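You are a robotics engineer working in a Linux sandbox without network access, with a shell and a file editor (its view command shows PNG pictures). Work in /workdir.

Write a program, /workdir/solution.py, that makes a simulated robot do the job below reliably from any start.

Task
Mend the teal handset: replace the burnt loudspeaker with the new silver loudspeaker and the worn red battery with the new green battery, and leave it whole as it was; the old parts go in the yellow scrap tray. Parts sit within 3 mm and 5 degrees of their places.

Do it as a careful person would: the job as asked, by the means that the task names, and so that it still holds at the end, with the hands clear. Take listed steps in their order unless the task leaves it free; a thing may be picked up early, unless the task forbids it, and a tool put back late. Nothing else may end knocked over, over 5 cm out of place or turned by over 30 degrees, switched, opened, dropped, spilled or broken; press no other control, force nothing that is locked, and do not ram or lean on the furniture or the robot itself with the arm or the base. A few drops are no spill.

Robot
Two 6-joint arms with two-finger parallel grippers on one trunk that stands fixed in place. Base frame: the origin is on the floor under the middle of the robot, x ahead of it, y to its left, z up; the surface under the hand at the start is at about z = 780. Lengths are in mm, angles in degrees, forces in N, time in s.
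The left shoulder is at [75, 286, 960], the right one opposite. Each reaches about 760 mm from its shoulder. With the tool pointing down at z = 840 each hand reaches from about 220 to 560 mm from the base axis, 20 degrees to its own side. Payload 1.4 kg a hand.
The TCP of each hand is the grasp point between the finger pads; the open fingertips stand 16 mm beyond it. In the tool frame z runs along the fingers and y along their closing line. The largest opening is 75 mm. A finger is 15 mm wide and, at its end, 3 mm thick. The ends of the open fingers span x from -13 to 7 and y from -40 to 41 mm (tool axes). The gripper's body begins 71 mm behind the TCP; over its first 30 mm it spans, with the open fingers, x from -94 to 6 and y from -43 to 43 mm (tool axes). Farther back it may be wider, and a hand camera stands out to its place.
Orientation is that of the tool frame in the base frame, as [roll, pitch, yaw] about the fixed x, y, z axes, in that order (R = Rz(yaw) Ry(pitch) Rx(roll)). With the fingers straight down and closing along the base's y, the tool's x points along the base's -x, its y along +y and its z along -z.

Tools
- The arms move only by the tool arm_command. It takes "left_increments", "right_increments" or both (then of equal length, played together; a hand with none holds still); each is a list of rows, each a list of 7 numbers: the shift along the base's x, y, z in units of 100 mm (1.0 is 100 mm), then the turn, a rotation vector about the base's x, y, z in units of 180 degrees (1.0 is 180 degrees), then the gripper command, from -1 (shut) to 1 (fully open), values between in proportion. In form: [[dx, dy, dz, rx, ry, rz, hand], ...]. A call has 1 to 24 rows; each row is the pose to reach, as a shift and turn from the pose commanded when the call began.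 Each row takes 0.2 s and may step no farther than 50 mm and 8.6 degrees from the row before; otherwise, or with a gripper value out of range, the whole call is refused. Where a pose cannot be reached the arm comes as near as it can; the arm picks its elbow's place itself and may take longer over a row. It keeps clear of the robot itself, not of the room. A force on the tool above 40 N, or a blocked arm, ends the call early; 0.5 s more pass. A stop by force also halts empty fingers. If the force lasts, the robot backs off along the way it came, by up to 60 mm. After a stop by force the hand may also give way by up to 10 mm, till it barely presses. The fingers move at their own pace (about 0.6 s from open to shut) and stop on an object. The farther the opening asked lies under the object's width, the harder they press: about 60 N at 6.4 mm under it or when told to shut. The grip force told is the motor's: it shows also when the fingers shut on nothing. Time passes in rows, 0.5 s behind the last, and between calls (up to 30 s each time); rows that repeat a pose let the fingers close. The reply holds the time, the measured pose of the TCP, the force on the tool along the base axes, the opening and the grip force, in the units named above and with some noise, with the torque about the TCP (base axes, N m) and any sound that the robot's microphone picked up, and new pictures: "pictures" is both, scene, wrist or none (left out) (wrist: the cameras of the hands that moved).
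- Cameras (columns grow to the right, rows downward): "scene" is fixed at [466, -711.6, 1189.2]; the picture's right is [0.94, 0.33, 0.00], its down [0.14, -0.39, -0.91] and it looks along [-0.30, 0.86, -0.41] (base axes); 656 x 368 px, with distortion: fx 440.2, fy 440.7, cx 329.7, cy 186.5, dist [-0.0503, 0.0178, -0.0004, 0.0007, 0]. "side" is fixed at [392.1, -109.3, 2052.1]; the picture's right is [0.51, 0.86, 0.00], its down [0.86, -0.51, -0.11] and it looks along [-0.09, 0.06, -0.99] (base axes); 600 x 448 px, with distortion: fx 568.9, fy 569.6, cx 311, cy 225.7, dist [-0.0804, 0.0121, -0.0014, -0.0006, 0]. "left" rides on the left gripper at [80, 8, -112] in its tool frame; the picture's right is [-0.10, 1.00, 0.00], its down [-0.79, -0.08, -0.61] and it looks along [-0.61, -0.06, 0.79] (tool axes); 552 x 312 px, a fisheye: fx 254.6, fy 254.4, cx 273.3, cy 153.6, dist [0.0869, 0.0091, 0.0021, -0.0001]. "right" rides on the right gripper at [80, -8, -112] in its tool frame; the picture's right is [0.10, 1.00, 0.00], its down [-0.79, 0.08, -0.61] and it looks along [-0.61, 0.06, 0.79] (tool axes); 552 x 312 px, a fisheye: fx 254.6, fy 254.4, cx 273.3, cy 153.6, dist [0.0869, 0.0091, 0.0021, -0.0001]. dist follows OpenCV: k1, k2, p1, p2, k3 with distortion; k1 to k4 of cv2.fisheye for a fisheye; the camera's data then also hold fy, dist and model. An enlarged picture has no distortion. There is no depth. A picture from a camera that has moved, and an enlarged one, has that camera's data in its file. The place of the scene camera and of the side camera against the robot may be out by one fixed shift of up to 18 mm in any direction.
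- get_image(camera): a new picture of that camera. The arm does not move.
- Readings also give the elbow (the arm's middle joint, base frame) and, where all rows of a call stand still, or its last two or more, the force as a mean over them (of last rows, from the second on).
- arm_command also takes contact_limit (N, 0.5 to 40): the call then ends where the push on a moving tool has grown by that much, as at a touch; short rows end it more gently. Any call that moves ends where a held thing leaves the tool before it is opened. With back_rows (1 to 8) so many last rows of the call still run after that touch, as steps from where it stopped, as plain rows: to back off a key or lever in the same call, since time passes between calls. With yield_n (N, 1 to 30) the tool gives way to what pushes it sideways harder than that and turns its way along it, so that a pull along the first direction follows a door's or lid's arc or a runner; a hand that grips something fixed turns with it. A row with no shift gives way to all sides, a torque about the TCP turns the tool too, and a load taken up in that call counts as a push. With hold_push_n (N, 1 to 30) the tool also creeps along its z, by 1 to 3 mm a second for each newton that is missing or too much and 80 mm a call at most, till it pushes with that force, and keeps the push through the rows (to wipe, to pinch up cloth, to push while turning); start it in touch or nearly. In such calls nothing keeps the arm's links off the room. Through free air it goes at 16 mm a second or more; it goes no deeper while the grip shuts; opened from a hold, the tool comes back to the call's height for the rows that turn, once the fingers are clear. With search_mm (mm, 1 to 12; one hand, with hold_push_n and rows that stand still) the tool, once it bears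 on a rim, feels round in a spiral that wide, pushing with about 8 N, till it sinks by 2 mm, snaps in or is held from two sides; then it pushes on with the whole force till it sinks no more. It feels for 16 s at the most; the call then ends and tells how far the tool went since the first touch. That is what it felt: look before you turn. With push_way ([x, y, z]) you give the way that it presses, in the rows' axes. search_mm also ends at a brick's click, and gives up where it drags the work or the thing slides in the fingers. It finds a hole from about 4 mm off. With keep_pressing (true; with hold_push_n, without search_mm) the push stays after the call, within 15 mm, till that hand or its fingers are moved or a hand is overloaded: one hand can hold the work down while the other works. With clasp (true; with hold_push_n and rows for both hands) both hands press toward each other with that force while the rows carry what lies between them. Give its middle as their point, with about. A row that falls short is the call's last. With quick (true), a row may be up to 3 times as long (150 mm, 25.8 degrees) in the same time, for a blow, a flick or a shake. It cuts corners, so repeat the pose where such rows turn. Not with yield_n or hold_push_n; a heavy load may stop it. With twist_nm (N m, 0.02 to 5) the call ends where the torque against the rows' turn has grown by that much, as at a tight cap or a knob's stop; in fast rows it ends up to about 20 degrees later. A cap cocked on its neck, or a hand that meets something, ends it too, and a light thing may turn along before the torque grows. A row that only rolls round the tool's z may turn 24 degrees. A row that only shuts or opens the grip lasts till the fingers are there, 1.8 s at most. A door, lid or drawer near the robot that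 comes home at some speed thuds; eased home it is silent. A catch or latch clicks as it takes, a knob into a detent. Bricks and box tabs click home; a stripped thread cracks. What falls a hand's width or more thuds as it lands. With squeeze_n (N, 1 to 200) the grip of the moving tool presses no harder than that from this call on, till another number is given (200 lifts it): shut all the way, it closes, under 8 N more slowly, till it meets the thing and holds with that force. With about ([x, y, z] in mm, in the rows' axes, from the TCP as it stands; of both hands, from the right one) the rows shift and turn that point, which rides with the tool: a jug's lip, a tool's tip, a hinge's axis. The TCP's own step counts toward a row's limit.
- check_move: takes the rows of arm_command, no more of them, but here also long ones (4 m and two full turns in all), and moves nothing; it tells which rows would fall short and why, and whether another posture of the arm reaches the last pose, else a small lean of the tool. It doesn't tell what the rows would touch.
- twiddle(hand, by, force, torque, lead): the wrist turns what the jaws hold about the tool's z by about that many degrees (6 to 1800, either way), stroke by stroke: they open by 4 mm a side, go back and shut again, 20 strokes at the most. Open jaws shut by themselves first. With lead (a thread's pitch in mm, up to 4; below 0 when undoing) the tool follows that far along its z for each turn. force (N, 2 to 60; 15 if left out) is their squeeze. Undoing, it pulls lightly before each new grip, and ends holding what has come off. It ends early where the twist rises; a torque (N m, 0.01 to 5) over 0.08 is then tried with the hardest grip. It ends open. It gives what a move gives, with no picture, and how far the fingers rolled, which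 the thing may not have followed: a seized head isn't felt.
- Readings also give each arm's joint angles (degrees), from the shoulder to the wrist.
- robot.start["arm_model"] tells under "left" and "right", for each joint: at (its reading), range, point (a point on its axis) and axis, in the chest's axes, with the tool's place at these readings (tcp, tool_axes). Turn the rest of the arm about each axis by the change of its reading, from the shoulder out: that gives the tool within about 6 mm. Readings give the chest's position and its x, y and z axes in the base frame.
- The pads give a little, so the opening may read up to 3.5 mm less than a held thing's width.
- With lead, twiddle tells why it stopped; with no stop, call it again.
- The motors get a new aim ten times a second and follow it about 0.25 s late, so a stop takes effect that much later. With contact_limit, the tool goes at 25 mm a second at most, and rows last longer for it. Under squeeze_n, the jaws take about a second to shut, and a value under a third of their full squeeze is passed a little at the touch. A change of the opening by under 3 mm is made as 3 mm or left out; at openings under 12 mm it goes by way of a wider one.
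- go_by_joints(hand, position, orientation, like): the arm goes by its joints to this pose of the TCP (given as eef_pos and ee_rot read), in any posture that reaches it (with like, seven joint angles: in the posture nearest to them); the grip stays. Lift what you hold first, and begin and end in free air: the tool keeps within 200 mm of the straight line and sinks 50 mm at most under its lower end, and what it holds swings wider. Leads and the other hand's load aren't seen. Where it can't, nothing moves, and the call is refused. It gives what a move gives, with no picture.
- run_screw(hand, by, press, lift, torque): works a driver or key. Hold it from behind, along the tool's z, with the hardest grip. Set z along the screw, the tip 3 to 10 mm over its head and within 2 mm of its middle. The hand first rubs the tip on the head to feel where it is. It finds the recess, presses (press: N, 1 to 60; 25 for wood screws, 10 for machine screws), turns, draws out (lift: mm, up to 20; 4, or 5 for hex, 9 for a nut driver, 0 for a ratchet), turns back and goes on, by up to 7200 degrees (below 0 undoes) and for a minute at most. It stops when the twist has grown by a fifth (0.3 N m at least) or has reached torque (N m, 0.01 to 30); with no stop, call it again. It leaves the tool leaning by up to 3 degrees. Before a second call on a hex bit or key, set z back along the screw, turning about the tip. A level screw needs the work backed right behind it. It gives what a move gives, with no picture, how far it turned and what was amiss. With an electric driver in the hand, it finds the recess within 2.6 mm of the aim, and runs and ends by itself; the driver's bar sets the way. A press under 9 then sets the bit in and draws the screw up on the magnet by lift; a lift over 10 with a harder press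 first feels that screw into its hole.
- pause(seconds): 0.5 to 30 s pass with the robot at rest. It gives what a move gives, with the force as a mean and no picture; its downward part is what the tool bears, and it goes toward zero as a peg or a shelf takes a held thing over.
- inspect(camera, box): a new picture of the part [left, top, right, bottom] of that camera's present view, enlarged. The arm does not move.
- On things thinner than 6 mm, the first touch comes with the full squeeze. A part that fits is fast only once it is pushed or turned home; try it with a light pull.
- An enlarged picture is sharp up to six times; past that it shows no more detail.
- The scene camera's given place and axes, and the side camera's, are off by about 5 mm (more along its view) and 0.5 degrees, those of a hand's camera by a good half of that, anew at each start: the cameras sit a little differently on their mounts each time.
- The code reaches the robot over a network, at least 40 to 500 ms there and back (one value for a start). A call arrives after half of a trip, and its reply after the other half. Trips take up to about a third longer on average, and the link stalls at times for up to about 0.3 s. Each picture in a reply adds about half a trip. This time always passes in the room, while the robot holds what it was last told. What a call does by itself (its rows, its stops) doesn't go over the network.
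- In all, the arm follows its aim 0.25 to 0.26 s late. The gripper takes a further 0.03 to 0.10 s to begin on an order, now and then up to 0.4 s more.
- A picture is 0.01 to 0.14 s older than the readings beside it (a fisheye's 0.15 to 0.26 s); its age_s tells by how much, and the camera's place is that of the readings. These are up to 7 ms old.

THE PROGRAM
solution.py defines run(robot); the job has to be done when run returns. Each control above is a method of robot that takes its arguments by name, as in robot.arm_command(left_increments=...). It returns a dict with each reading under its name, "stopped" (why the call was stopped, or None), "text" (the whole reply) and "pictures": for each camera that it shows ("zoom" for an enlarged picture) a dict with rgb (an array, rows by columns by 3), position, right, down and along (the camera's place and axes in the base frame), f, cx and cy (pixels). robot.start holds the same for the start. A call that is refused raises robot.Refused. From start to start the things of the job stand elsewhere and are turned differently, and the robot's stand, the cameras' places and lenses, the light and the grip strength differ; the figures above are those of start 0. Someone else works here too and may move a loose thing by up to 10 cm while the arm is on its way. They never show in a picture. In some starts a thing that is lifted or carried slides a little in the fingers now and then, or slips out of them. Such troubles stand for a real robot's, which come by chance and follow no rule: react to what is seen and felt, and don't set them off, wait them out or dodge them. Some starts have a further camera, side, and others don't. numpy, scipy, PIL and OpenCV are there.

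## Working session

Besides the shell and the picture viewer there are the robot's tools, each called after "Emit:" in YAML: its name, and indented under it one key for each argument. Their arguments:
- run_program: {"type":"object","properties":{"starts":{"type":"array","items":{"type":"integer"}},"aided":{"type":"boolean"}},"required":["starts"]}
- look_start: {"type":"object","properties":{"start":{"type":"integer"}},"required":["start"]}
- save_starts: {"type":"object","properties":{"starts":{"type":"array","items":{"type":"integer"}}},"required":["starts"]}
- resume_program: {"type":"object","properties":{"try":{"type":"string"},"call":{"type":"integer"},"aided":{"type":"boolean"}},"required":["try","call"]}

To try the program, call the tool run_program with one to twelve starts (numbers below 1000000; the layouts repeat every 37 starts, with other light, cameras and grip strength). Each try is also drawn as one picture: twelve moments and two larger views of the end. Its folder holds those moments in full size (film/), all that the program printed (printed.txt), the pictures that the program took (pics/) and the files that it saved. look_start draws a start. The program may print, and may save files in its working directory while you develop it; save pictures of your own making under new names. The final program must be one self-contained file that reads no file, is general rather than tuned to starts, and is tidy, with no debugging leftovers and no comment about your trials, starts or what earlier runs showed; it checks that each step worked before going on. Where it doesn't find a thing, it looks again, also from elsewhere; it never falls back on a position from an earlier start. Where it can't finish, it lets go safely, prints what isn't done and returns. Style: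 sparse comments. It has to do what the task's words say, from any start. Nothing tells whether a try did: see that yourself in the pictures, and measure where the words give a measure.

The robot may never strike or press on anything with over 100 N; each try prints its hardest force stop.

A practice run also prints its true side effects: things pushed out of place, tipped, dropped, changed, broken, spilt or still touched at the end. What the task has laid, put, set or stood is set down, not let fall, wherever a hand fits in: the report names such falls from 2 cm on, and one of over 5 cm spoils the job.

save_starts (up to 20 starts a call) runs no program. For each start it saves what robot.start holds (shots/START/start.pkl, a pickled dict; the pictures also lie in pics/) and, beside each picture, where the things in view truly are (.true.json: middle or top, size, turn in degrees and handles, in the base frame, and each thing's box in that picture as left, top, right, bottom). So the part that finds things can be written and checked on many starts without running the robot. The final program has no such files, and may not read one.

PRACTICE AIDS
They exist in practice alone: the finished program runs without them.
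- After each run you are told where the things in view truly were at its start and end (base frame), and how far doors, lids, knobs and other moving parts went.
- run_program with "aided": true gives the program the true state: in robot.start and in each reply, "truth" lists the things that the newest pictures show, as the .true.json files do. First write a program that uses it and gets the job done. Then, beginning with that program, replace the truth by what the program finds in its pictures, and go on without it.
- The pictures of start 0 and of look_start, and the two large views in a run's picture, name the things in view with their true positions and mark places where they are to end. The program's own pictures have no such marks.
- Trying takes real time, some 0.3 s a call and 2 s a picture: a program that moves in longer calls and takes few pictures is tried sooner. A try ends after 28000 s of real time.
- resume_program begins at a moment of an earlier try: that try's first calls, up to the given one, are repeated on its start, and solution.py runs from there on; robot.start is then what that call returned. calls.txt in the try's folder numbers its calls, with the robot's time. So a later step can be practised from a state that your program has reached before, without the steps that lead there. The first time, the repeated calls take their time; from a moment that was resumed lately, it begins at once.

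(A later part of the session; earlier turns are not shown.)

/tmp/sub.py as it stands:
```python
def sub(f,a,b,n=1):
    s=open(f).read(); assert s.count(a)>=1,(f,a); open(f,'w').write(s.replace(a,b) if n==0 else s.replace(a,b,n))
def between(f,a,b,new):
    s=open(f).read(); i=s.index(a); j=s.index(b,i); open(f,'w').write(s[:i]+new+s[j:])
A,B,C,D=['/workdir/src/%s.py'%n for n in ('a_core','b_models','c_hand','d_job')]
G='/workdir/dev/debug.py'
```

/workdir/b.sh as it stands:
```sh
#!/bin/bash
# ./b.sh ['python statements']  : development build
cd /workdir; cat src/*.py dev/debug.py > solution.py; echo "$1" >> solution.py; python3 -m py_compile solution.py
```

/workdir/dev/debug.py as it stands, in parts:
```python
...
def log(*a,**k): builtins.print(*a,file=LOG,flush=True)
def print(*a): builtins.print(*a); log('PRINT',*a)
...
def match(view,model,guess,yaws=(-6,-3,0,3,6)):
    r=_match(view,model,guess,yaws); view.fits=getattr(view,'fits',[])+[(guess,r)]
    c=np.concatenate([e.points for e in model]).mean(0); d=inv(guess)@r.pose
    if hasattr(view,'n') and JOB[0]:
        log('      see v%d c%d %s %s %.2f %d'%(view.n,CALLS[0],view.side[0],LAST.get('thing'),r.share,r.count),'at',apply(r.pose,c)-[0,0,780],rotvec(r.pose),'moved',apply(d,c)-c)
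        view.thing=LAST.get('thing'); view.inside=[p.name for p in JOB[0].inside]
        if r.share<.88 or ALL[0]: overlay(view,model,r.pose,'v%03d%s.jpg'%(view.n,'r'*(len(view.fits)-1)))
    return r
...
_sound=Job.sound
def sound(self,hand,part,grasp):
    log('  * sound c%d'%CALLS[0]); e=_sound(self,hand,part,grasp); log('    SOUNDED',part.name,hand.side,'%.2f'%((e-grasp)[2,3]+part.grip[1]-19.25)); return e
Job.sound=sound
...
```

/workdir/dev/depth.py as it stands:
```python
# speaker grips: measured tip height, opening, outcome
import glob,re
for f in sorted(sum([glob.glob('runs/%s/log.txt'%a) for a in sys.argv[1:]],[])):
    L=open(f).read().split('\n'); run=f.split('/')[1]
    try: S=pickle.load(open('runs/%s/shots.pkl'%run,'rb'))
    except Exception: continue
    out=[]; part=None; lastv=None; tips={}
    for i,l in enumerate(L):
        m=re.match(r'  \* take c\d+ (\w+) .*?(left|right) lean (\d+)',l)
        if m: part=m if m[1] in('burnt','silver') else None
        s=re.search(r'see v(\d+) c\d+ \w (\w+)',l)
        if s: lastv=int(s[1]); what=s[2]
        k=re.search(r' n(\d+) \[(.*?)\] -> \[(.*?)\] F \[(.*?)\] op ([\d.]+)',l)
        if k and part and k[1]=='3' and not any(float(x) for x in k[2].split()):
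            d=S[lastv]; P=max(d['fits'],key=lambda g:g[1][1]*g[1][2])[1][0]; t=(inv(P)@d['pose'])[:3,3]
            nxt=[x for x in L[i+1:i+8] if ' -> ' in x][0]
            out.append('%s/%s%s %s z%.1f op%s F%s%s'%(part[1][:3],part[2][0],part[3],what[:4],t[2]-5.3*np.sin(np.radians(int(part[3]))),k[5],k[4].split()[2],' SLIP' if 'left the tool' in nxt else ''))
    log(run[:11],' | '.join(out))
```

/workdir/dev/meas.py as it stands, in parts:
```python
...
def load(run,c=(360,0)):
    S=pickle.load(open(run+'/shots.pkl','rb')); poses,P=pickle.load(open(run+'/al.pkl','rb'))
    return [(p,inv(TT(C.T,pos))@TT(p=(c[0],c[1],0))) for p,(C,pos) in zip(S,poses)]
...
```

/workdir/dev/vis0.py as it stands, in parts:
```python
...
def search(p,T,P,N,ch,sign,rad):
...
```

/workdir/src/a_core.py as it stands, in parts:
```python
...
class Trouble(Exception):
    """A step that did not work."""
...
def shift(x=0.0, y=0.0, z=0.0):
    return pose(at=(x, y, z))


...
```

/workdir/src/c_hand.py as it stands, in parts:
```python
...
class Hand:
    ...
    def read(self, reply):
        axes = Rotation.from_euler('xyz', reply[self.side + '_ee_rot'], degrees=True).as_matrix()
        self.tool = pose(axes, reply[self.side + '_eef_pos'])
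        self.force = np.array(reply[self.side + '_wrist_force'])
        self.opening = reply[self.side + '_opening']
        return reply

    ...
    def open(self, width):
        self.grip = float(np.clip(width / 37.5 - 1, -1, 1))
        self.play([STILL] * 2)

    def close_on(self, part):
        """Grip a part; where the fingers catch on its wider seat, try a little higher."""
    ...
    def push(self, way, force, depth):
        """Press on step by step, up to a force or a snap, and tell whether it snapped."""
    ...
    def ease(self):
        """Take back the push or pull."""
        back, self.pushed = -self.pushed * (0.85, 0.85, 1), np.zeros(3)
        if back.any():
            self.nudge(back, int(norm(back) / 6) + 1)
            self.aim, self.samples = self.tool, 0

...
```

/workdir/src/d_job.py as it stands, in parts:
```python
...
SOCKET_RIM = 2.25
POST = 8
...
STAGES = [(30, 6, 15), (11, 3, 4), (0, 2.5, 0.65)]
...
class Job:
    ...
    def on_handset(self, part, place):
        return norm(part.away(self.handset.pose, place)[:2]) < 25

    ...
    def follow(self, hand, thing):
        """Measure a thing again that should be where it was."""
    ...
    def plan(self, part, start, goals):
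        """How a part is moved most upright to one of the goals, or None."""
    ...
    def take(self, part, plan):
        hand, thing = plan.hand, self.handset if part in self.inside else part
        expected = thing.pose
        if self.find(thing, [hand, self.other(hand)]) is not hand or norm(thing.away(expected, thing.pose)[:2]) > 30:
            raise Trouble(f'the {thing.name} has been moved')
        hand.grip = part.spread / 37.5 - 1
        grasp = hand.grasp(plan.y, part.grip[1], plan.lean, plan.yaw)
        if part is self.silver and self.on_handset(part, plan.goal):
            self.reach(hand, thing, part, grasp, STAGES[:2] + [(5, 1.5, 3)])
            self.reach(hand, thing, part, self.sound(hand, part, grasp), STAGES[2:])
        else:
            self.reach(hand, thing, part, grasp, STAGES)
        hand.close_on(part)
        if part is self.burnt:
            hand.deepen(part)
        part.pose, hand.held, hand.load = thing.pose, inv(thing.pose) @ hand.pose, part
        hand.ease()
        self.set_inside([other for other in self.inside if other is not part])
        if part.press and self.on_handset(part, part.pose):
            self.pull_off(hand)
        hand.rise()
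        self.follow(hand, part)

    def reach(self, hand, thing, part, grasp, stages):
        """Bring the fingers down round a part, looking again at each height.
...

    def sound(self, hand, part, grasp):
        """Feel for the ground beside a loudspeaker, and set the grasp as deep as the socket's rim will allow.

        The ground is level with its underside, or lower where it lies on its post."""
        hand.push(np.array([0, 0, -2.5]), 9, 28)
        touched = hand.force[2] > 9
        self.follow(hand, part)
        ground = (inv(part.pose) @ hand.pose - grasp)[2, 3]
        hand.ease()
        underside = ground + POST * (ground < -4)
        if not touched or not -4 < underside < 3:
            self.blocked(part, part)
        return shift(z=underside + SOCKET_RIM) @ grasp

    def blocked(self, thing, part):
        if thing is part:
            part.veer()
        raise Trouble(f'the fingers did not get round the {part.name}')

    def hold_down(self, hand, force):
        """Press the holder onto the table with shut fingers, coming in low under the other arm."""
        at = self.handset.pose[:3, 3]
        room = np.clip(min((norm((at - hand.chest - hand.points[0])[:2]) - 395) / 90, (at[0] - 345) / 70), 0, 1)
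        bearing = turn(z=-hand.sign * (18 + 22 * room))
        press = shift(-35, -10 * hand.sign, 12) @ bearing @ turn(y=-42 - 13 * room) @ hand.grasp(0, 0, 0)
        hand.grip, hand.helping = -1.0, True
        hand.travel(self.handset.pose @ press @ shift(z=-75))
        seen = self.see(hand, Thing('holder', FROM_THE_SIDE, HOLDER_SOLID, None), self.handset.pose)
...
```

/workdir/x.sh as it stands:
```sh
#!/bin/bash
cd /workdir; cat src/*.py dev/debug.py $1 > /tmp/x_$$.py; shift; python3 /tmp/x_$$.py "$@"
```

Emit:
run_program:
  starts: [49,51,52,53,54,55]

```text
start 49: the program ran to its end; ended at 549 s after 552 calls; force stops 0; side effects: none; picture: runs/049_start49/film.png
truly, at the start (base frame, mm): silver loudspeaker middle [442.0, -59.0, 797.0], turned -65.0 degrees; green battery middle [466.0, -112.0, 797.0], turned -65.0 degrees; teal handset middle [460.0, 100.0, 797.0], turned -90.0 degrees; inner frame middle [460.0, 100.0, 805.0], turned -90.0 degrees; teal cover middle [460.0, 100.0, 809.0], turned -90.0 degrees; yellow scrap tray top [455.0, 290.0, 784.0], turned -90.0 degrees; spares block middle [452.0, -94.0, 787.0], turned -65.0 degrees; steel phone holder middle [460.0, 100.0, 789.0], turned -90.0 degrees; yellow scrap tray middle [455.0, 290.0, 790.0], turned -90.0 degrees; speaker board middle [575.0, 100.0, 781.0], turned -90.0 degrees; soldering iron middle [615.0, 226.0, 811.0], turned 0.0 degrees; iron rest middle [615.0, 235.0, 800.0], turned -90.0 degrees
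truly, at the end (base frame, mm): silver loudspeaker middle [459.0, 142.0, 800.0], turned -91.0 degrees; green battery middle [460.0, 91.0, 806.0], turned -90.0 degrees; teal handset middle [460.0, 99.0, 797.0], turned -90.0 degrees; inner frame middle [460.0, 99.0, 805.0], turned -90.0 degrees; teal cover middle [460.0, 99.0, 809.0], turned -90.0 degrees; burnt loudspeaker middle [456.0, 330.0, 787.0], turned -90.0 degrees; worn red battery middle [455.0, 277.0, 787.0], turned -90.0 degrees; yellow scrap tray top [455.0, 290.0, 784.0], turned -90.0 degrees; yellow scrap tray middle [455.0, 290.0, 790.0], turned -90.0 degrees; iron cord middle [602.0, 498.0, 786.0]
truly, parts that move: top drawer slides from 0 (shut) to 273 (open) mm: 0 at the start, 0 to 0 on the way, 0 at the end
The handset is mended and the old parts are in the scrap tray.

start 51: the program ran to its end; ended at 686 s after 534 calls; force stops 0; side effects: none; picture: runs/049_start51/film.png
truly, at the start (base frame, mm): silver loudspeaker middle [429.0, -60.0, 797.0], turned -103.0 degrees; green battery middle [416.0, -117.0, 797.0], turned -103.0 degrees; teal handset middle [360.0, 100.0, 797.0], turned -90.0 degrees; inner frame middle [360.0, 100.0, 805.0], turned -90.0 degrees; teal cover middle [360.0, 100.0, 809.0], turned -90.0 degrees; yellow scrap tray top [355.0, 290.0, 784.0], turned -90.0 degrees; yellow scrap tray middle [355.0, 290.0, 790.0], turned -90.0 degrees; steel phone holder middle [360.0, 100.0, 789.0], turned -90.0 degrees; soldering iron middle [515.0, 226.0, 811.0], turned 0.0 degrees; iron rest middle [515.0, 235.0, 800.0], turned -90.0 degrees; speaker board middle [475.0, 100.0, 781.0], turned -90.0 degrees; brass wool middle [625.0, 200.0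, 794.0]; brass wool pot middle [625.0, 200.0, 795.0], turned -90.0 degrees; iron cord middle [502.0, 498.0, 786.0]; screw dish middle [645.0, 300.0, 787.0], turned -90.0 degrees; spares block middle [415.0, -94.0, 787.0], turned -103.0 degrees
truly, at the end (base frame, mm): silver loudspeaker middle [360.0, 142.0, 800.0], turned -90.0 degrees; green battery middle [360.0, 91.0, 806.0], turned -90.0 degrees; teal handset middle [360.0, 100.0, 797.0], turned -90.0 degrees; inner frame middle [360.0, 100.0, 805.0], turned -90.0 degrees; teal cover middle [360.0, 100.0, 809.0], turned -90.0 degrees; burnt loudspeaker middle [355.0, 331.0, 787.0], turned -84.0 degrees; worn red battery middle [355.0, 277.0, 787.0], turned -90.0 degrees; yellow scrap tray top [355.0, 290.0, 784.0], turned -90.0 degrees; yellow scrap tray middle [355.0, 290.0, 790.0], turned -90.0 degrees; iron cord middle [502.0, 498.0, 786.0]; station heat knob middle [599.0, 514.0, 807.0], turned to -120.0 degrees (shut -120.0, open 120.0); SIM adapter middle [582.0, 523.0, 781.0], turned 4.0 degrees; soldering iron middle [515.0, 226.0, 811.0], turned 0.0 degrees; plastic card middle [615.0, 557.0, 780.0], turned -178.0 degrees; iron rest middle [515.0, 235.0, 800.0], turned -90.0 degrees; soldering station middle [638.0, 494.0, 805.0], turned -148.0 degrees
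truly, parts that move: station heat knob turns from -120 (shut) to 120 (open) degrees: -120 at the start, -120 to -120 on the way, -120 at the end; top drawer slides from 0 (shut) to 273 (open) mm: 0 at the start, 0 to 0 on the way, 0 at the end
The handset is mended and the old parts are in the scrap tray.

start 52: the program ran to its end; ended at 579 s after 614 calls; force stops 0; side effects: none; picture: runs/049_start52/film.png
truly, at the start (base frame, mm): silver loudspeaker middle [537.0, -236.0, 797.0], turned -86.0 degrees; green battery middle [542.0, -294.0, 797.0], turned -86.0 degrees; teal handset middle [460.0, -50.0, 797.0], turned -90.0 degrees; inner frame middle [460.0, -50.0, 805.0], turned -90.0 degrees; teal cover middle [460.0, -50.0, 809.0], turned -90.0 degrees; yellow scrap tray top [455.0, 140.0, 784.0], turned -90.0 degrees; yellow scrap tray middle [455.0, 140.0, 790.0], turned -90.0 degrees; steel phone holder middle [460.0, -50.0, 789.0], turned -90.0 degrees; speaker board middle [575.0, -50.0, 781.0], turned -90.0 degrees; soldering iron middle [615.0, 76.0, 811.0], turned 0.0 degrees; iron rest middle [615.0, 85.0, 800.0], turned -90.0 degrees; spares block middle [534.0, -272.0, 787.0], turned -86.0 degrees
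truly, at the end (base frame, mm): silver loudspeaker middle [463.0, -7.0, 800.0], turned -91.0 degrees; green battery middle [463.0, -58.0, 806.0], turned -91.0 degrees; teal handset middle [463.0, -49.0, 797.0], turned -91.0 degrees; inner frame middle [463.0, -49.0, 805.0], turned -90.0 degrees; teal cover middle [463.0, -49.0, 809.0], turned -90.0 degrees; burnt loudspeaker middle [456.0, 183.0, 787.0], turned -91.0 degrees; worn red battery middle [455.0, 129.0, 787.0], turned -90.0 degrees; yellow scrap tray top [455.0, 140.0, 784.0], turned -90.0 degrees; spares block middle [534.0, -272.0, 787.0], turned -86.0 degrees; iron cord middle [602.0, 348.0, 786.0]; yellow scrap tray middle [455.0, 140.0, 790.0], turned -90.0 degrees
truly, parts that move: top drawer slides from 0 (shut) to 273 (open) mm: 0 at the start, 0 to 0 on the way, 0 at the end
The handset is mended and the old parts are in the scrap tray.

start 53: the program ran to its end; ended at 635 s after 600 calls; force stops 0; side effects: none; picture: runs/049_start53/film.png
truly, at the start (base frame, mm): silver loudspeaker middle [455.0, -215.0, 797.0], turned -67.0 degrees; green battery middle [477.0, -269.0, 797.0], turned -67.0 degrees; teal handset middle [410.0, -50.0, 797.0], turned -90.0 degrees; inner frame middle [410.0, -50.0, 805.0], turned -90.0 degrees; teal cover middle [410.0, -50.0, 809.0], turned -90.0 degrees; yellow scrap tray top [405.0, 140.0, 784.0], turned -90.0 degrees; yellow scrap tray middle [405.0, 140.0, 790.0], turned -90.0 degrees; spares block middle [463.0, -251.0, 787.0], turned -67.0 degrees; steel phone holder middle [410.0, -50.0, 789.0], turned -90.0 degrees; soldering iron middle [565.0, 76.0, 811.0], turned 0.0 degrees; speaker board middle [525.0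, -50.0, 781.0], turned -90.0 degrees; iron rest middle [565.0, 85.0, 800.0], turned -90.0 degrees; iron cord middle [552.0, 348.0, 786.0]; brass wool middle [675.0, 50.0, 794.0]
truly, at the end (base frame, mm): silver loudspeaker middle [408.0, -6.0, 800.0], turned -88.0 degrees; green battery middle [408.0, -58.0, 806.0], turned -90.0 degrees; teal handset middle [408.0, -48.0, 797.0], turned -90.0 degrees; inner frame middle [408.0, -48.0, 805.0], turned -90.0 degrees; teal cover middle [408.0, -48.0, 809.0], turned -90.0 degrees; burnt loudspeaker middle [406.0, 181.0, 787.0], turned -90.0 degrees; worn red battery middle [408.0, 125.0, 787.0], turned -90.0 degrees; yellow scrap tray top [405.0, 140.0, 784.0], turned -90.0 degrees; spares block middle [464.0, -251.0, 787.0], turned -67.0 degrees; iron cord middle [552.0, 348.0, 786.0]; yellow scrap tray middle [405.0, 140.0, 790.0], turned -90.0 degrees; SIM adapter middle [632.0, 373.0, 781.0], turned 4.0 degrees; station heat knob middle [649.0, 364.0, 807.0], turned to -120.0 degrees (shut -120.0, open 120.0); plastic card middle [666.0, 406.0, 780.0], turned -178.0 degrees
truly, parts that move: station heat knob turns from -120 (shut) to 120 (open) degrees: -120 at the start, -120 to -120 on the way, -120 at the end
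The handset is mended and the old parts are in the scrap tray.

start 54: the program ran to its end; ended at 519 s after 504 calls; force stops 0; side effects: none; picture: runs/049_start54/film.png
truly, at the start (base frame, mm): silver loudspeaker middle [302.0, -215.0, 797.0], turned -113.0 degrees; green battery middle [279.0, -268.0, 797.0], turned -113.0 degrees; teal handset middle [360.0, -50.0, 797.0], turned -90.0 degrees; inner frame middle [360.0, -50.0, 805.0], turned -90.0 degrees; teal cover middle [360.0, -50.0, 809.0], turned -90.0 degrees; yellow scrap tray top [355.0, 140.0, 784.0], turned -90.0 degrees; spares block middle [282.0, -245.0, 787.0], turned -113.0 degrees; yellow scrap tray middle [355.0, 140.0, 790.0], turned -90.0 degrees; steel phone holder middle [360.0, -50.0, 789.0], turned -90.0 degrees; soldering iron middle [515.0, 76.0, 811.0], turned 0.0 degrees; speaker board middle [475.0, -50.0, 781.0], turned -90.0 degrees; iron rest middle [515.0, 85.0, 800.0], turned -90.0 degrees; yellow cloth middle [661.0, -284.0, 783.0], its own corners [[580.0, -212.0, 787.0], [590.0, -359.0, 783.0], [737.0, -354.0, 784.0], [724.0, -211.0, 783.0]], 100% lying open; brass wool middle [625.0, 50.0, 794.0]; brass wool pot middle [625.0, 50.0, 795.0], turned -90.0 degrees; iron cord middle [502.0, 348.0, 786.0]
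truly, at the end (base frame, mm): silver loudspeaker middle [359.0, -9.0, 800.0], turned -90.0 degrees; green battery middle [359.0, -60.0, 806.0], turned -90.0 degrees; teal handset middle [360.0, -50.0, 797.0], turned -90.0 degrees; inner frame middle [360.0, -50.0, 805.0], turned -90.0 degrees; teal cover middle [360.0, -50.0, 809.0], turned -90.0 degrees; burnt loudspeaker middle [356.0, 183.0, 787.0], turned -89.0 degrees; worn red battery middle [355.0, 134.0, 787.0], turned -90.0 degrees; yellow scrap tray top [355.0, 140.0, 784.0], turned -90.0 degrees; spares block middle [282.0, -245.0, 787.0], turned -113.0 degrees; iron cord middle [502.0, 348.0, 786.0]; SIM adapter middle [582.0, 373.0, 781.0], turned 4.0 degrees; station heat knob middle [599.0, 364.0, 807.0], turned to -120.0 degrees (shut -120.0, open 120.0); yellow scrap tray middle [355.0, 140.0, 790.0], turned -90.0 degrees; plastic card middle [616.0, 406.0, 780.0], turned -178.0 degrees; sticker film middle [628.0, 454.0, 781.0], turned -166.0 degrees; station power switch middle [635.0, 380.0, 813.0], turned to -10.0 degrees (shut -10.0, open 10.0)
truly, parts that move: station heat knob turns from -120 (shut) to 120 (open) degrees: -120 at the start, -120 to -120 on the way, -120 at the end; station power switch turns from -10 (shut) to 10 (open) degrees: -10 at the start, -10 to -10 on the way, -10 at the end
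The handset is mended and the old parts are in the scrap tray.

start 55: the program ran to its end; ended at 472 s after 479 calls; force stops 0; side effects: none; picture: runs/049_start55/film.png
truly, at the start (base frame, mm): silver loudspeaker middle [360.0, -82.0, 797.0], turned -118.0 degrees; green battery middle [333.0, -133.0, 797.0], turned -118.0 degrees; teal handset middle [410.0, 100.0, 797.0], turned -90.0 degrees; inner frame middle [410.0, 100.0, 805.0], turned -90.0 degrees; teal cover middle [410.0, 100.0, 809.0], turned -90.0 degrees; yellow scrap tray top [405.0, 290.0, 784.0], turned -90.0 degrees; yellow scrap tray middle [405.0, 290.0, 790.0], turned -90.0 degrees; spares block middle [338.0, -111.0, 787.0], turned -118.0 degrees; steel phone holder middle [410.0, 100.0, 789.0], turned -90.0 degrees; soldering iron middle [565.0, 226.0, 811.0], turned 0.0 degrees; iron rest middle [565.0, 235.0, 800.0], turned -90.0 degrees; speaker board middle [525.0, 100.0, 781.0], turned -90.0 degrees; iron cord middle [552.0, 498.0, 786.0]; brass wool middle [675.0, 200.0, 794.0]; brass wool pot middle [675.0, 200.0, 795.0], turned -90.0 degrees; screw dish middle [695.0, 300.0, 787.0], turned -90.0 degrees
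truly, at the end (base frame, mm): silver loudspeaker middle [410.0, 142.0, 800.0], turned -91.0 degrees; green battery middle [410.0, 91.0, 806.0], turned -90.0 degrees; teal handset middle [410.0, 100.0, 797.0], turned -90.0 degrees; inner frame middle [410.0, 100.0, 805.0], turned -90.0 degrees; teal cover middle [410.0, 100.0, 809.0], turned -90.0 degrees; burnt loudspeaker middle [405.0, 332.0, 787.0], turned -90.0 degrees; worn red battery middle [405.0, 272.0, 787.0], turned -90.0 degrees; yellow scrap tray top [405.0, 290.0, 784.0], turned -90.0 degrees; yellow scrap tray middle [405.0, 290.0, 790.0], turned -90.0 degrees; iron cord middle [552.0, 498.0, 786.0]; soldering iron middle [565.0, 226.0, 811.0], turned 0.0 degrees; spares block middle [338.0, -111.0, 787.0], turned -118.0 degrees; iron rest middle [565.0, 235.0, 800.0], turned -90.0 degrees
The handset is mended and the old parts are in the scrap tray.
```

```bash
cd /workdir && grep SOUNDED runs/049*/log.txt | cut -c6-; ./x.sh dev/depth.py '049_*' | cut -c1-220; n=$(grep -n "take c.* burnt" runs/049_start53/log.txt | head -1 | cut -d: -f1); sed -n "$((n+8)),$((n+40))p" runs/049_start53/log.txt | grep -v pause | cut -c1-130; grep "tips v" runs/049*/log.txt | awk '{print $1,$3,$4}' | sort -k1,1 -k2,2 -k3,3r | awk '!s[$1 $2]++' | cut -c10- | tr '\n' ' '
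```

```text
049_start49/log.txt:    SOUNDED silver loudspeaker left 2.08
049_start51/log.txt:    SOUNDED silver loudspeaker left 2.02
049_start52/log.txt:    SOUNDED silver loudspeaker right 1.57
049_start53/log.txt:    SOUNDED silver loudspeaker right 1.23
049_start54/log.txt:    SOUNDED silver loudspeaker right 1.12
049_start55/log.txt:    SOUNDED silver loudspeaker left 1.43
049_start49 bur/l0 hand z20.8 op18.7 F1.4 | bur/l0 hand z20.8 op18.7 F6.6 | sil/r0 silv z19.3 op18.8 F1.3 | sil/l0 silv z22.0 op18.7 F0.4
049_start51 bur/l0 hand z20.6 op18.7 F0. | bur/l0 hand z20.6 op18.7 F8.3 | sil/r0 silv z18.0 op18.7 F1.2 | sil/l0 silv z21.7 op18.7 F-0.3
049_start52 bur/l10 hand z21.4 op23.2 F-0.1 | bur/l10 hand z21.4 op23.2 F-0.7 | bur/l10 hand z21.4 op18.6 F0.2 | bur/l10 hand z21.4 op18.6 F6.6 | sil/r6 silv z20.6 op18.8 F-0.9
049_start53 bur/l0 hand z20.6 op18.6 F0.4 | bur/l0 hand z20.6 op18.6 F7.9 | sil/r0 silv z20.2 op18.7 F0.1
049_start54 bur/l0 hand z21.0 op18.7 F1.9 | bur/l0 hand z21.0 op18.7 F5.5 | sil/r0 silv z20.1 op18.5 F0.
049_start55 bur/l0 hand z20.8 op18.6 F-0.4 | bur/l0 hand z20.8 op18.6 F5.8 | sil/l2 silv z20.1 op18.6 F0.2
        c206 l t248 n2 [ -0.6   0.3 -19.9] -> [398.4 -14.5  53.2] F [0.2 1.  0.9] op 33.2 q60/63
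      see v35 c208 l handset 1.00 267 at [401.02 -47.83  16.29] [ 0.35  0.39 -1.9 ] moved [ 0.09 -0.24  0.06]
        c209 l t251 n3 [  0.   -0.1 -11.3] -> [400.  -14.1  42.2] F [ 1.2 -1.4  0.1] op 33.2 q61/61
      see v36 c211 l handset 1.00 249 at [400.87 -48.24  16.43] [ 0.34  0.44 -1.96] moved [-0.14 -0.42  0.14]
        c212 l t254 n1 [-0.5 -0.7 -0.3] -> [399.  -14.1  39.6] F [-4.1  3.6 -0.5] op 33.2 q62/60
      see v37 c215 l handset 1.00 243 at [400.14 -48.93  16.17] [ 0.38  0.4  -2.06] moved [-0.71 -0.72 -0.26]
        c216 l t258 n3 [0. 0. 0.] -> [399.1 -13.8  40.8] F [-3.5  3.4  0.4] op 18.6 q62/60
        c217 l t259 n2 [0. 0. 0.] -> [399.4 -14.   40.7] F [-2.2  2.1  0.1] op 22.6 q62/61
        c218 l t260 n3 [ 0.   0.  -1.5] -> [399.4 -14.2  40.5] F [ 2.9 -4.2  4.4] op 22.6 q62/60
        c219 l t262 n3 [ 0.   0.  -1.5] -> [399.2 -14.2  39.8] F [ 4.  -4.1  7.4] op 22.6 q62/60
        c220 l t263 n3 [0. 0. 0.] -> [398.7 -14.3  39.9] F [ 2.5 -3.5  7.9] op 18.6 q63/60
        c221 l t264 n2 [-0. -0.  3.] -> [398.4 -14.1  40.4] F [-1.2  0.4  2.8] op 18.6 q63/60
        c222 l t266 n3 [ 0.  -0.  26.9] -> [399.  -14.8  64.5] F [ 3.3 -3.5 -0.5] op 18.6 q59/65
      see v38 c224 l burnt_loudspeaker 1.00 56 at [402.66 -11.5   45.82] [ 0.95  0.16 -2.17] moved [0.7  0.77 0.07]
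  * carry_over c224 left scrap tray 
        c225 l t270 n10 [  2.3 190.9   2.5] -> [400.5 179.8  70.5] F [ 3.  -2.7 -0.6] op 18.6 q100/50
        c227 l t272 n1 [ 1.2 -4.  -3.6] -> [401.5 175.   66.6] F [ 2.  -0.1  0.2] op 18.6 q101/49
      see v39 c229 l burnt_loudspeaker 1.00 56 at [405.   178.56  48.16] [ 2.87 -0.44 -2.32] moved [-0.09 -0.16 -0.25]
      see v40 c230 l scrap_tray 1.00 75 at [401.68 145.13  13.89] [ 1.77 -0.42 -2.24] moved [-1.91  3.74 -0.27]
  * lay c230 left 
        c231 l t274 n1 [-1.7  4.5  0.7] -> [400.4 178.6  66.6] F [ 1.2 -0.3 -0.7] op 18.6 q102/48
        c233 l t277 n4 [ -0.2   0.4 -32.7] -> [399.8 177.6  34.7] F [-1.  -0.9  0.5] op 18.6 q105/42
        c235 l t281 n13 [  0.   0. -24.] -> [400.1 178.2  23.8] F [-1.1 -0.2  0.6] op 18.6 q106/40  > stopped in row 9 (left hand)
        c236 l t282 n13 [  0.   0. -24.] -> [399.9 178.   23.6] F [-3.6  1.4  0.7] op 18.6 q105/40  > stopped in row 4 (left hand)
start49/log.txt: v3 1.00 start49/log.txt: v8 1.00 start51/log.txt: v3 1.00 start51/log.txt: v8 1.00 start52/log.txt: v3 1.00 start52/log.txt: v8 1.00 start53/log.txt: v3 1.00 start53/log.txt: v8 0.98 start54/log.txt: v3 0.98 start54/log.txt: v8 0.98 start55/log.txt: v3 1.00 start55/log.txt: v8 0.98 
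```

Emit:
run_program:
  starts: [52]
  aided: true

```text
start 52: the program ran to its end; ended at 542 s after 548 calls; force stops 0; side effects: none; picture: runs/050_start52/film.png
truly, at the start (base frame, mm): silver loudspeaker middle [537.0, -236.0, 797.0], turned -86.0 degrees; green battery middle [542.0, -294.0, 797.0], turned -86.0 degrees; teal handset middle [460.0, -50.0, 797.0], turned -90.0 degrees; inner frame middle [460.0, -50.0, 805.0], turned -90.0 degrees; teal cover middle [460.0, -50.0, 809.0], turned -90.0 degrees; yellow scrap tray top [455.0, 140.0, 784.0], turned -90.0 degrees; yellow scrap tray middle [455.0, 140.0, 790.0], turned -90.0 degrees; steel phone holder middle [460.0, -50.0, 789.0], turned -90.0 degrees; speaker board middle [575.0, -50.0, 781.0], turned -90.0 degrees; soldering iron middle [615.0, 76.0, 811.0], turned 0.0 degrees; iron rest middle [615.0, 85.0, 800.0], turned -90.0 degrees; spares block middle [534.0, -272.0, 787.0], turned -86.0 degrees
truly, at the end (base frame, mm): silver loudspeaker middle [460.0, -6.0, 800.0], turned -80.0 degrees; green battery middle [460.0, -58.0, 806.0], turned -90.0 degrees; teal handset middle [460.0, -48.0, 797.0], turned -90.0 degrees; inner frame middle [460.0, -48.0, 805.0], turned -90.0 degrees; teal cover middle [460.0, -48.0, 809.0], turned -90.0 degrees; burnt loudspeaker middle [450.0, 177.0, 787.0], turned -89.0 degrees; worn red battery middle [457.0, 130.0, 787.0], turned -90.0 degrees; yellow scrap tray top [455.0, 140.0, 784.0], turned -90.0 degrees; spares block middle [534.0, -272.0, 787.0], turned -86.0 degrees; iron cord middle [602.0, 348.0, 786.0]; yellow scrap tray middle [455.0, 140.0, 790.0], turned -90.0 degrees
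truly, parts that move: top drawer slides from 0 (shut) to 273 (open) mm: 0 at the start, 0 to 0 on the way, 0 at the end
The handset is mended and the old parts are in the scrap tray.
```

```bash
cd /workdir && cat > dev/track.py <<'EOF'
run='runs/'+sys.argv[1]; S=pickle.load(open(run+'/shots.pkl','rb')); L=open(run+'/log.txt').read().split('\n')
ev=[(int(m[2]),m[1]+m[3]) for m in (__import__('re').match(r'  \* (\w+) c(\d+)(.*)',l) for l in L) if m]
for name in sys.argv[2:]:
    last=None; lc=0
    for d in S:
        t=d['truth'].get(name)
        if not t: continue
        cur=(tuple(np.round(t['centre'],1)),round(t.get('yaw',t.get('turn',0)),1))
        if last is None or norm(np.subtract(cur[0],last[0]))>(.6 if 'hand' in name else 1e3) or abs(cur[1]-last[1])>1.4:
            log(name,'c%d-%d'%(lc,d['call']),*cur[0],cur[1],[e for c,e in ev if c<=d['call']][-1]); last=cur
        lc=d['call']
EOF
python3 -c "
import pickle
S=pickle.load(open('runs/050_start52/shots.pkl','rb')); print(S[5]['truth']['teal handset'])"; ./x.sh dev/track.py 050_start52 'teal handset' 'silver loudspeaker'; grep -h -o "truly, at the end.*silver loudspeaker middle[^;]*" runs/*/printed.txt | head -3
```

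```text
{'name': 'teal handset', 'centre': [460.0, -50.0, 797.0], 'size': [126.0, 54.0, 9.0], 'yaw': -90.0, 'tilt': 0, 'foot_top_z': [792.0, 801.0]}
teal handset c0-5 460.0 -50.0 797.0 -90.0 find handset 
teal handset c163-173 459.0 -49.0 797.0 -90.0 hold_down right 16
teal handset c173-200 460.0 -48.0 797.0 -90.0 lay left 
silver loudspeaker c0-5 537.0 -236.0 797.0 -86.0 find handset 
silver loudspeaker c288-293 538.0 -235.0 828.0 -76.0 carry_over right handset 
silver loudspeaker c293-297 458.0 -9.0 824.0 -80.0 carry_over right handset 
```

```bash
cd /workdir && n=$(grep -n "take c.* silver" runs/050_start52/log.txt | head -1 | cut -d: -f1); sed -n "$((n)),$((n+58))p" runs/050_start52/log.txt | grep -v pause | cut -c1-165; grep "see v.*green_batt" runs/050_start52/log.txt | head -2 | cut -c1-160
```

```text
  * take c253 silver loudspeaker right lean 6 yaw 0
  * find c253 silver loudspeaker 
        c254 l t291 n11 [-177.6  298.    85.4] -> [272.4 474.4 184.6] F [ 0.9 -0.4 -0.4] op 74.8 q107/74
        c256 r t295 n11 [269.3 240.5 -84.6] -> [ 536.8 -237.2  103.6] F [4.  1.4 0.7] op 75.0 q58/70
      see v43 c259 r silver_loudspeaker 1.00 56 at [ 532.3 -241.1   18.3] [-2.28  0.28  4.44] moved [0.66 1.94 6.92]
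        c260 r t298 n2 [  1.3   5.2 -39.9] -> [ 537.6 -232.3   64.6] F [1.6 0.4 0.8] op 33.5 q63/63
      see v44 c262 r silver_loudspeaker 1.00 56 at [ 532.92 -241.48   18.87] [-2.73  0.2   4.45] moved [ 0.59 -0.45  0.55]
        c263 r t300 n2 [  0.8  -0.9 -18.8] -> [ 539.1 -233.    45.7] F [0.9 0.1 0.5] op 33.5 q65/60
      see v45 c265 r silver_loudspeaker 1.00 56 at [ 532.81 -240.92   19.34] [-2.83  0.09  4.45] moved [-0.07  0.54  0.5 ]
        c266 r t302 n1 [-0.2  0.3 -5.7] -> [ 538.4 -233.4   39.1] F [1.1 0.2 0.4] op 33.5 q65/59
      see v46 c268 r silver_loudspeaker 1.00 56 at [ 532.6  -239.37   18.86] [-2.54  0.11  4.45] moved [-0.09  1.59 -0.4 ]
        c269 r t304 n1 [-0.1  1.7 -0.3] -> [ 538.1 -231.6   37.6] F [ 3.8 -0.2  0.4] op 33.5 q66/59
      see v47 c271 r silver_loudspeaker 1.00 56 at [ 532.74 -238.79   19.31] [-2.38  0.12  4.45] moved [0.18 0.55 0.48]
  * sound c271
        c272 r t306 n3 [ 0.   0.  -2.5] -> [ 538.2 -231.9   35.9] F [ 1.1 -0.2  0.3] op 33.5 q66/58
        c273 r t308 n3 [ 0.   0.  -2.5] -> [ 538.1 -231.7   34. ] F [-1.8 -0.2  0.7] op 33.5 q66/58
        c274 r t309 n3 [ 0.   0.  -2.5] -> [ 538.2 -231.9   32.2] F [-0.6 -0.2  0.2] op 33.5 q67/57
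        c275 r t310 n3 [ 0.   0.  -2.5] -> [ 538.  -231.7   30.4] F [ 0.2 -0.2  1.1] op 33.5 q67/57
        c276 r t311 n3 [ 0.   0.  -2.5] -> [ 538.  -231.6   26.3] F [0.9 0.8 0.5] op 33.5 q67/56
        c277 r t312 n3 [ 0.   0.  -2.5] -> [ 538.2 -231.9   25.3] F [-1.1  0.3  4.4] op 33.5 q67/56
        c278 r t313 n3 [ 0.   0.  -2.5] -> [ 538.  -231.8   24.7] F [-2.7 -0.2  5.5] op 33.5 q67/56
        c279 r t314 n3 [ 0.   0.  -2.5] -> [ 538.1 -232.1   24.1] F [0.7 1.2 9.4] op 33.5 q67/56
      see v48 c281 r silver_loudspeaker 1.00 56 at [ 532.38 -238.49   16.76] [-2.07  0.4   4.44] moved [-0.32  0.43 -2.54]
        c282 r t317 n5 [-0. -0. 20.] -> [ 538.9 -232.2   37.1] F [-0.4 -0.2 -0.3] op 33.5 q65/59
    SOUNDED silver loudspeaker right 1.66
        c283 r t318 n1 [-0.5  1.7 -2.7] -> [ 538.2 -229.6   35. ] F [ 6.4  0.9 -0.4] op 33.5 q66/58
      see v49 c285 r silver_loudspeaker 1.00 56 at [ 532.67 -238.22   19.34] [-2.12  0.17  4.45] moved [0.29 0.15 2.59]
        c286 r t320 n1 [ 0.6 -0.4  2.4] -> [ 538.9 -230.1   36.6] F [ 0.2 -0.5 -1.2] op 33.5 q66/58
      see v50 c288 r silver_loudspeaker 1.00 56 at [ 532.57 -238.85   19.14] [-2.22  0.22  4.44] moved [-0.15 -0.62 -0.22]
        c289 r t323 n3 [0. 0. 0.] -> [ 539.5 -229.7   38.2] F [-0.8  0.3  0.4] op 18.5 q66/58
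        c290 r t324 n4 [ 0.7  0.5 31.2] -> [ 539.6 -229.4   69.3] F [-5.3 -1.8 -0.8] op 18.5 q61/64
      see v51 c293 r silver_loudspeaker 1.00 56 at [ 533.27 -239.02   49.66] [-1.51  0.29  4.16] moved [ 1.38 -0.06 -1.02]
  * carry_over c293 right handset 
        c294 r t330 n13 [-81.1 235.1   0.6] -> [457.6   4.2  68.5] F [ 5.5  4.3 -0.3] op 18.5 q46/68
      see v52 c297 r silver_loudspeaker 1.00 56 at [450.55  -3.87  47.98] [ 0.3   0.17 -0.08] moved [-0.26  0.17  0.43]
      see v53 c298 r handset 0.97 364 at [453.05 -42.69  18.39] [ 0.43 -0.2  -0.31] moved [1.06 1.93 1.89]
  * insert c298 right silver loudspeaker
  * gauge c298 right silver loudspeaker
        c299 r t334 n4 [ -2.7   2.  -13.4] -> [454.6   5.7  54.8] F [3.9 2.4 0. ] op 18.5 q50/64
      see v54 c301 r silver_loudspeaker 1.00 56 at [448.38  -2.67  34.87] [ 0.6   0.07 -0.4 ] moved [ 0.34 -0.39  0.26]
      see v55 c302 r handset 0.94 360 at [452.09 -41.39  18.41] [ 0.46 -0.2  -0.09] moved [-0.96  1.29  0.02]
    misfit silver loudspeaker [-3.73 -2.89 10.54  0.14  0.27 -0.32] F [2.9 1.2 0.1] held [-0.4  45.18 23.18]
        c303 r t336 n2 [-1.3  2.1 -5. ] -> [454.5   8.8  52. ] F [-2.4 -3.3  0. ] op 18.5 q50/64
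      see v4 c21 r green_battery 0.99 152 at [ 534.42 -296.69   19.71] [-2.27  0.49  4.44] moved [10.71 -1.53 13.78]
      see v96 c415 r green_battery 0.99 152 at [ 534.68 -297.24   19.94] [-2.46  0.48  4.44] moved [ 0.22 -0.58  0.21]
```

```bash
cd /workdir && python3 - <<'EOF'
import json,glob
f=sorted(glob.glob('shots/*/pics/*side.true.json'))[0]
d=json.load(open(f)); d=d if isinstance(d,list) else d.get('things',d)
for t in d:
    if any(k in json.dumps(t) for k in ('speaker','goal','battery','cover','frame')): print(json.dumps(t)[:330])
EOF
```

```text
{"name": "silver loudspeaker", "centre": [360.0, -188.0, 797.0], "size": [20.0, 20.0, 6.0], "yaw": -60.0, "tilt": 0, "foot_top_z": [794.0, 800.0]}
{"name": "green battery", "centre": [389.0, -238.0, 797.0], "size": [61.0, 42.0, 6.0], "yaw": -60.0, "tilt": 0, "foot_top_z": [794.0, 800.0], "box": [243, 308, 270, 342]}
{"name": "inner frame", "centre": [360.0, 0.0, 805.0], "size": [126.0, 54.0, 12.0], "yaw": -90.0, "tilt": 0, "foot_top_z": [799.0, 811.0]}
{"name": "teal cover", "centre": [360.0, 0.0, 809.0], "size": [127.0, 55.0, 9.0], "yaw": -90.0, "tilt": 0, "foot_top_z": [804.0, 813.0], "box": [316, 242, 378, 282]}
{"name": "speaker board", "centre": [475.0, 0.0, 781.0], "size": [70.0, 44.0, 2.0], "yaw": -90.0, "tilt": 0, "foot_top_z": [780.0, 782.0], "box": [354, 286, 391, 319]}
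{"name": "spare battery", "centre": [672.0, -75.0, 782.0], "size": [71.0, 48.0, 5.0], "yaw": 94.0, "tilt": 0, "foot_top_z": [780.0, 785.0], "box": [370, 380, 410, 417]}
```

```bash
cd /workdir && cat > /tmp/h.py <<'EOF'
import sys,glob,re
import numpy as np
D=[]
for f in sorted(sum([glob.glob('runs/%s/log.txt'%a) for a in sys.argv[1:]],[])):
    L=open(f).read().split('\n'); last=None; part=None
    for i,l in enumerate(L):
        m=re.match(r'  \* take c\d+ (\w+)',l)
        if m: part=m[1]
        p=re.search(r'pause \[(.*?)\]',l)
        if p: last=np.array(p[1].split(),float)
        k=re.search(r' n(\d+) \[(.*?)\] -> \[(.*?)\] F \[(.*?)\] op ([\d.]+)',l)
        if k:
            if k[1]=='3' and not any(float(x) for x in k[2].split()) and last is not None and part=='silver':
                D.append(np.array(k[3].split(),float)-last)
            last=None
D=np.array(D); print(len(D),D.mean(0),D.std(0),np.sort(D[:,2]).round(1))
EOF
python3 /tmp/h.py '04[3-9]_*' '05*'; grep -n -A3 "c286 r\|c289 r" runs/050_start52/log.txt | cut -c1-130
```

```text
57 [0.15438596 0.01052632 0.03157895] [0.60293731 0.47079038 0.60615495] [-1.3 -1.1 -1.  -1.  -0.9 -0.7 -0.6 -0.6 -0.6 -0.5 -0.5 -0.4 -0.4 -0.4
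 -0.3 -0.3 -0.3 -0.2 -0.2 -0.1 -0.1 -0.1 -0.1 -0.1 -0.1 -0.1 -0.1  0.
  0.   0.   0.   0.   0.   0.1  0.1  0.1  0.1  0.2  0.3  0.4  0.4  0.4
  0.4  0.4  0.4  0.4  0.5  0.6  0.6  0.7  0.7  0.8  0.9  0.9  1.3  1.6
  1.6]
346:        c286 r t320 n1 [ 0.6 -0.4  2.4] -> [ 538.9 -230.1   36.6] F [ 0.2 -0.5 -1.2] op 33.5 q66/58
347-        c287 pause [ 538.9 -230.1   36.6]
348-      see v50 c288 r silver_loudspeaker 1.00 56 at [ 532.57 -238.85   19.14] [-2.22  0.22  4.44] moved [-0.15 -0.62 -0.22]
349:        c289 r t323 n3 [0. 0. 0.] -> [ 539.5 -229.7   38.2] F [-0.8  0.3  0.4] op 18.5 q66/58
350-        c290 r t324 n4 [ 0.7  0.5 31.2] -> [ 539.6 -229.4   69.3] F [-5.3 -1.8 -0.8] op 18.5 q61/64
351-        c291 pause [ 538.9 -230.    69.8]
352-        c292 pause [ 538.9 -230.    69.8]
```

```bash
cd /workdir && cat > /tmp/e.py <<'EOF'
exec(open('/tmp/sub.py').read())
between(D,"        if part is self.silver and self.on_handset(part, plan.goal):","        if part is self.burnt:\n            hand.deepen",'''        if part is self.silver and self.on_handset(part, plan.goal):
            self.pinch(hand, part, grasp)
        else:
            self.reach(hand, thing, part, grasp, STAGES)
            hand.close_on(part)
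''')
between(D,"    def sound(","    def blocked(",'''    def sound(self, hand, part, grasp):
        """Feel for the ground beside a loudspeaker, and tell how far its underside is above the grasp.

        The ground is level with the underside, or lower where the loudspeaker lies on its post."""
        self.reach(hand, part, part, grasp, STAGES[:2] + [(5, 1.5, 3)])
        hand.push(np.array([0, 0, -2.5]), 9, 28)
        touched = hand.force[2] > 9
        self.follow(hand, part)
        ground = (inv(part.pose) @ hand.pose - grasp)[2, 3]
        hand.ease()
        underside = ground + POST * (ground < -4)
        if not touched or not -4 < underside < 3:
            self.blocked(part, part)
        return underside

    def pinch(self, hand, part, grasp):
        """Grip a loudspeaker just as deep as the socket's rim will allow."""
        grasp = shift(z=self.sound(hand, part, grasp) + SOCKET_RIM) @ grasp
        for _ in range(4):
            self.reach(hand, part, part, grasp, [(0, 1.5, 0.65)])
            hand.close_on(part)
            if abs((inv(part.pose) @ hand.pose - grasp)[2, 3]) < 1:
                return
            hand.open(part.spread)
        raise Trouble(f'the grip on the {part.name} was not right')

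''')
sub(G,"'%.2f'%((e-grasp)[2,3]+part.grip[1]-19.25)","'%.2f'%(e+part.grip[1]-17)")
EOF
python3 /tmp/e.py; ./b.sh 'TRIES=5'
```

```text
(no output)
```

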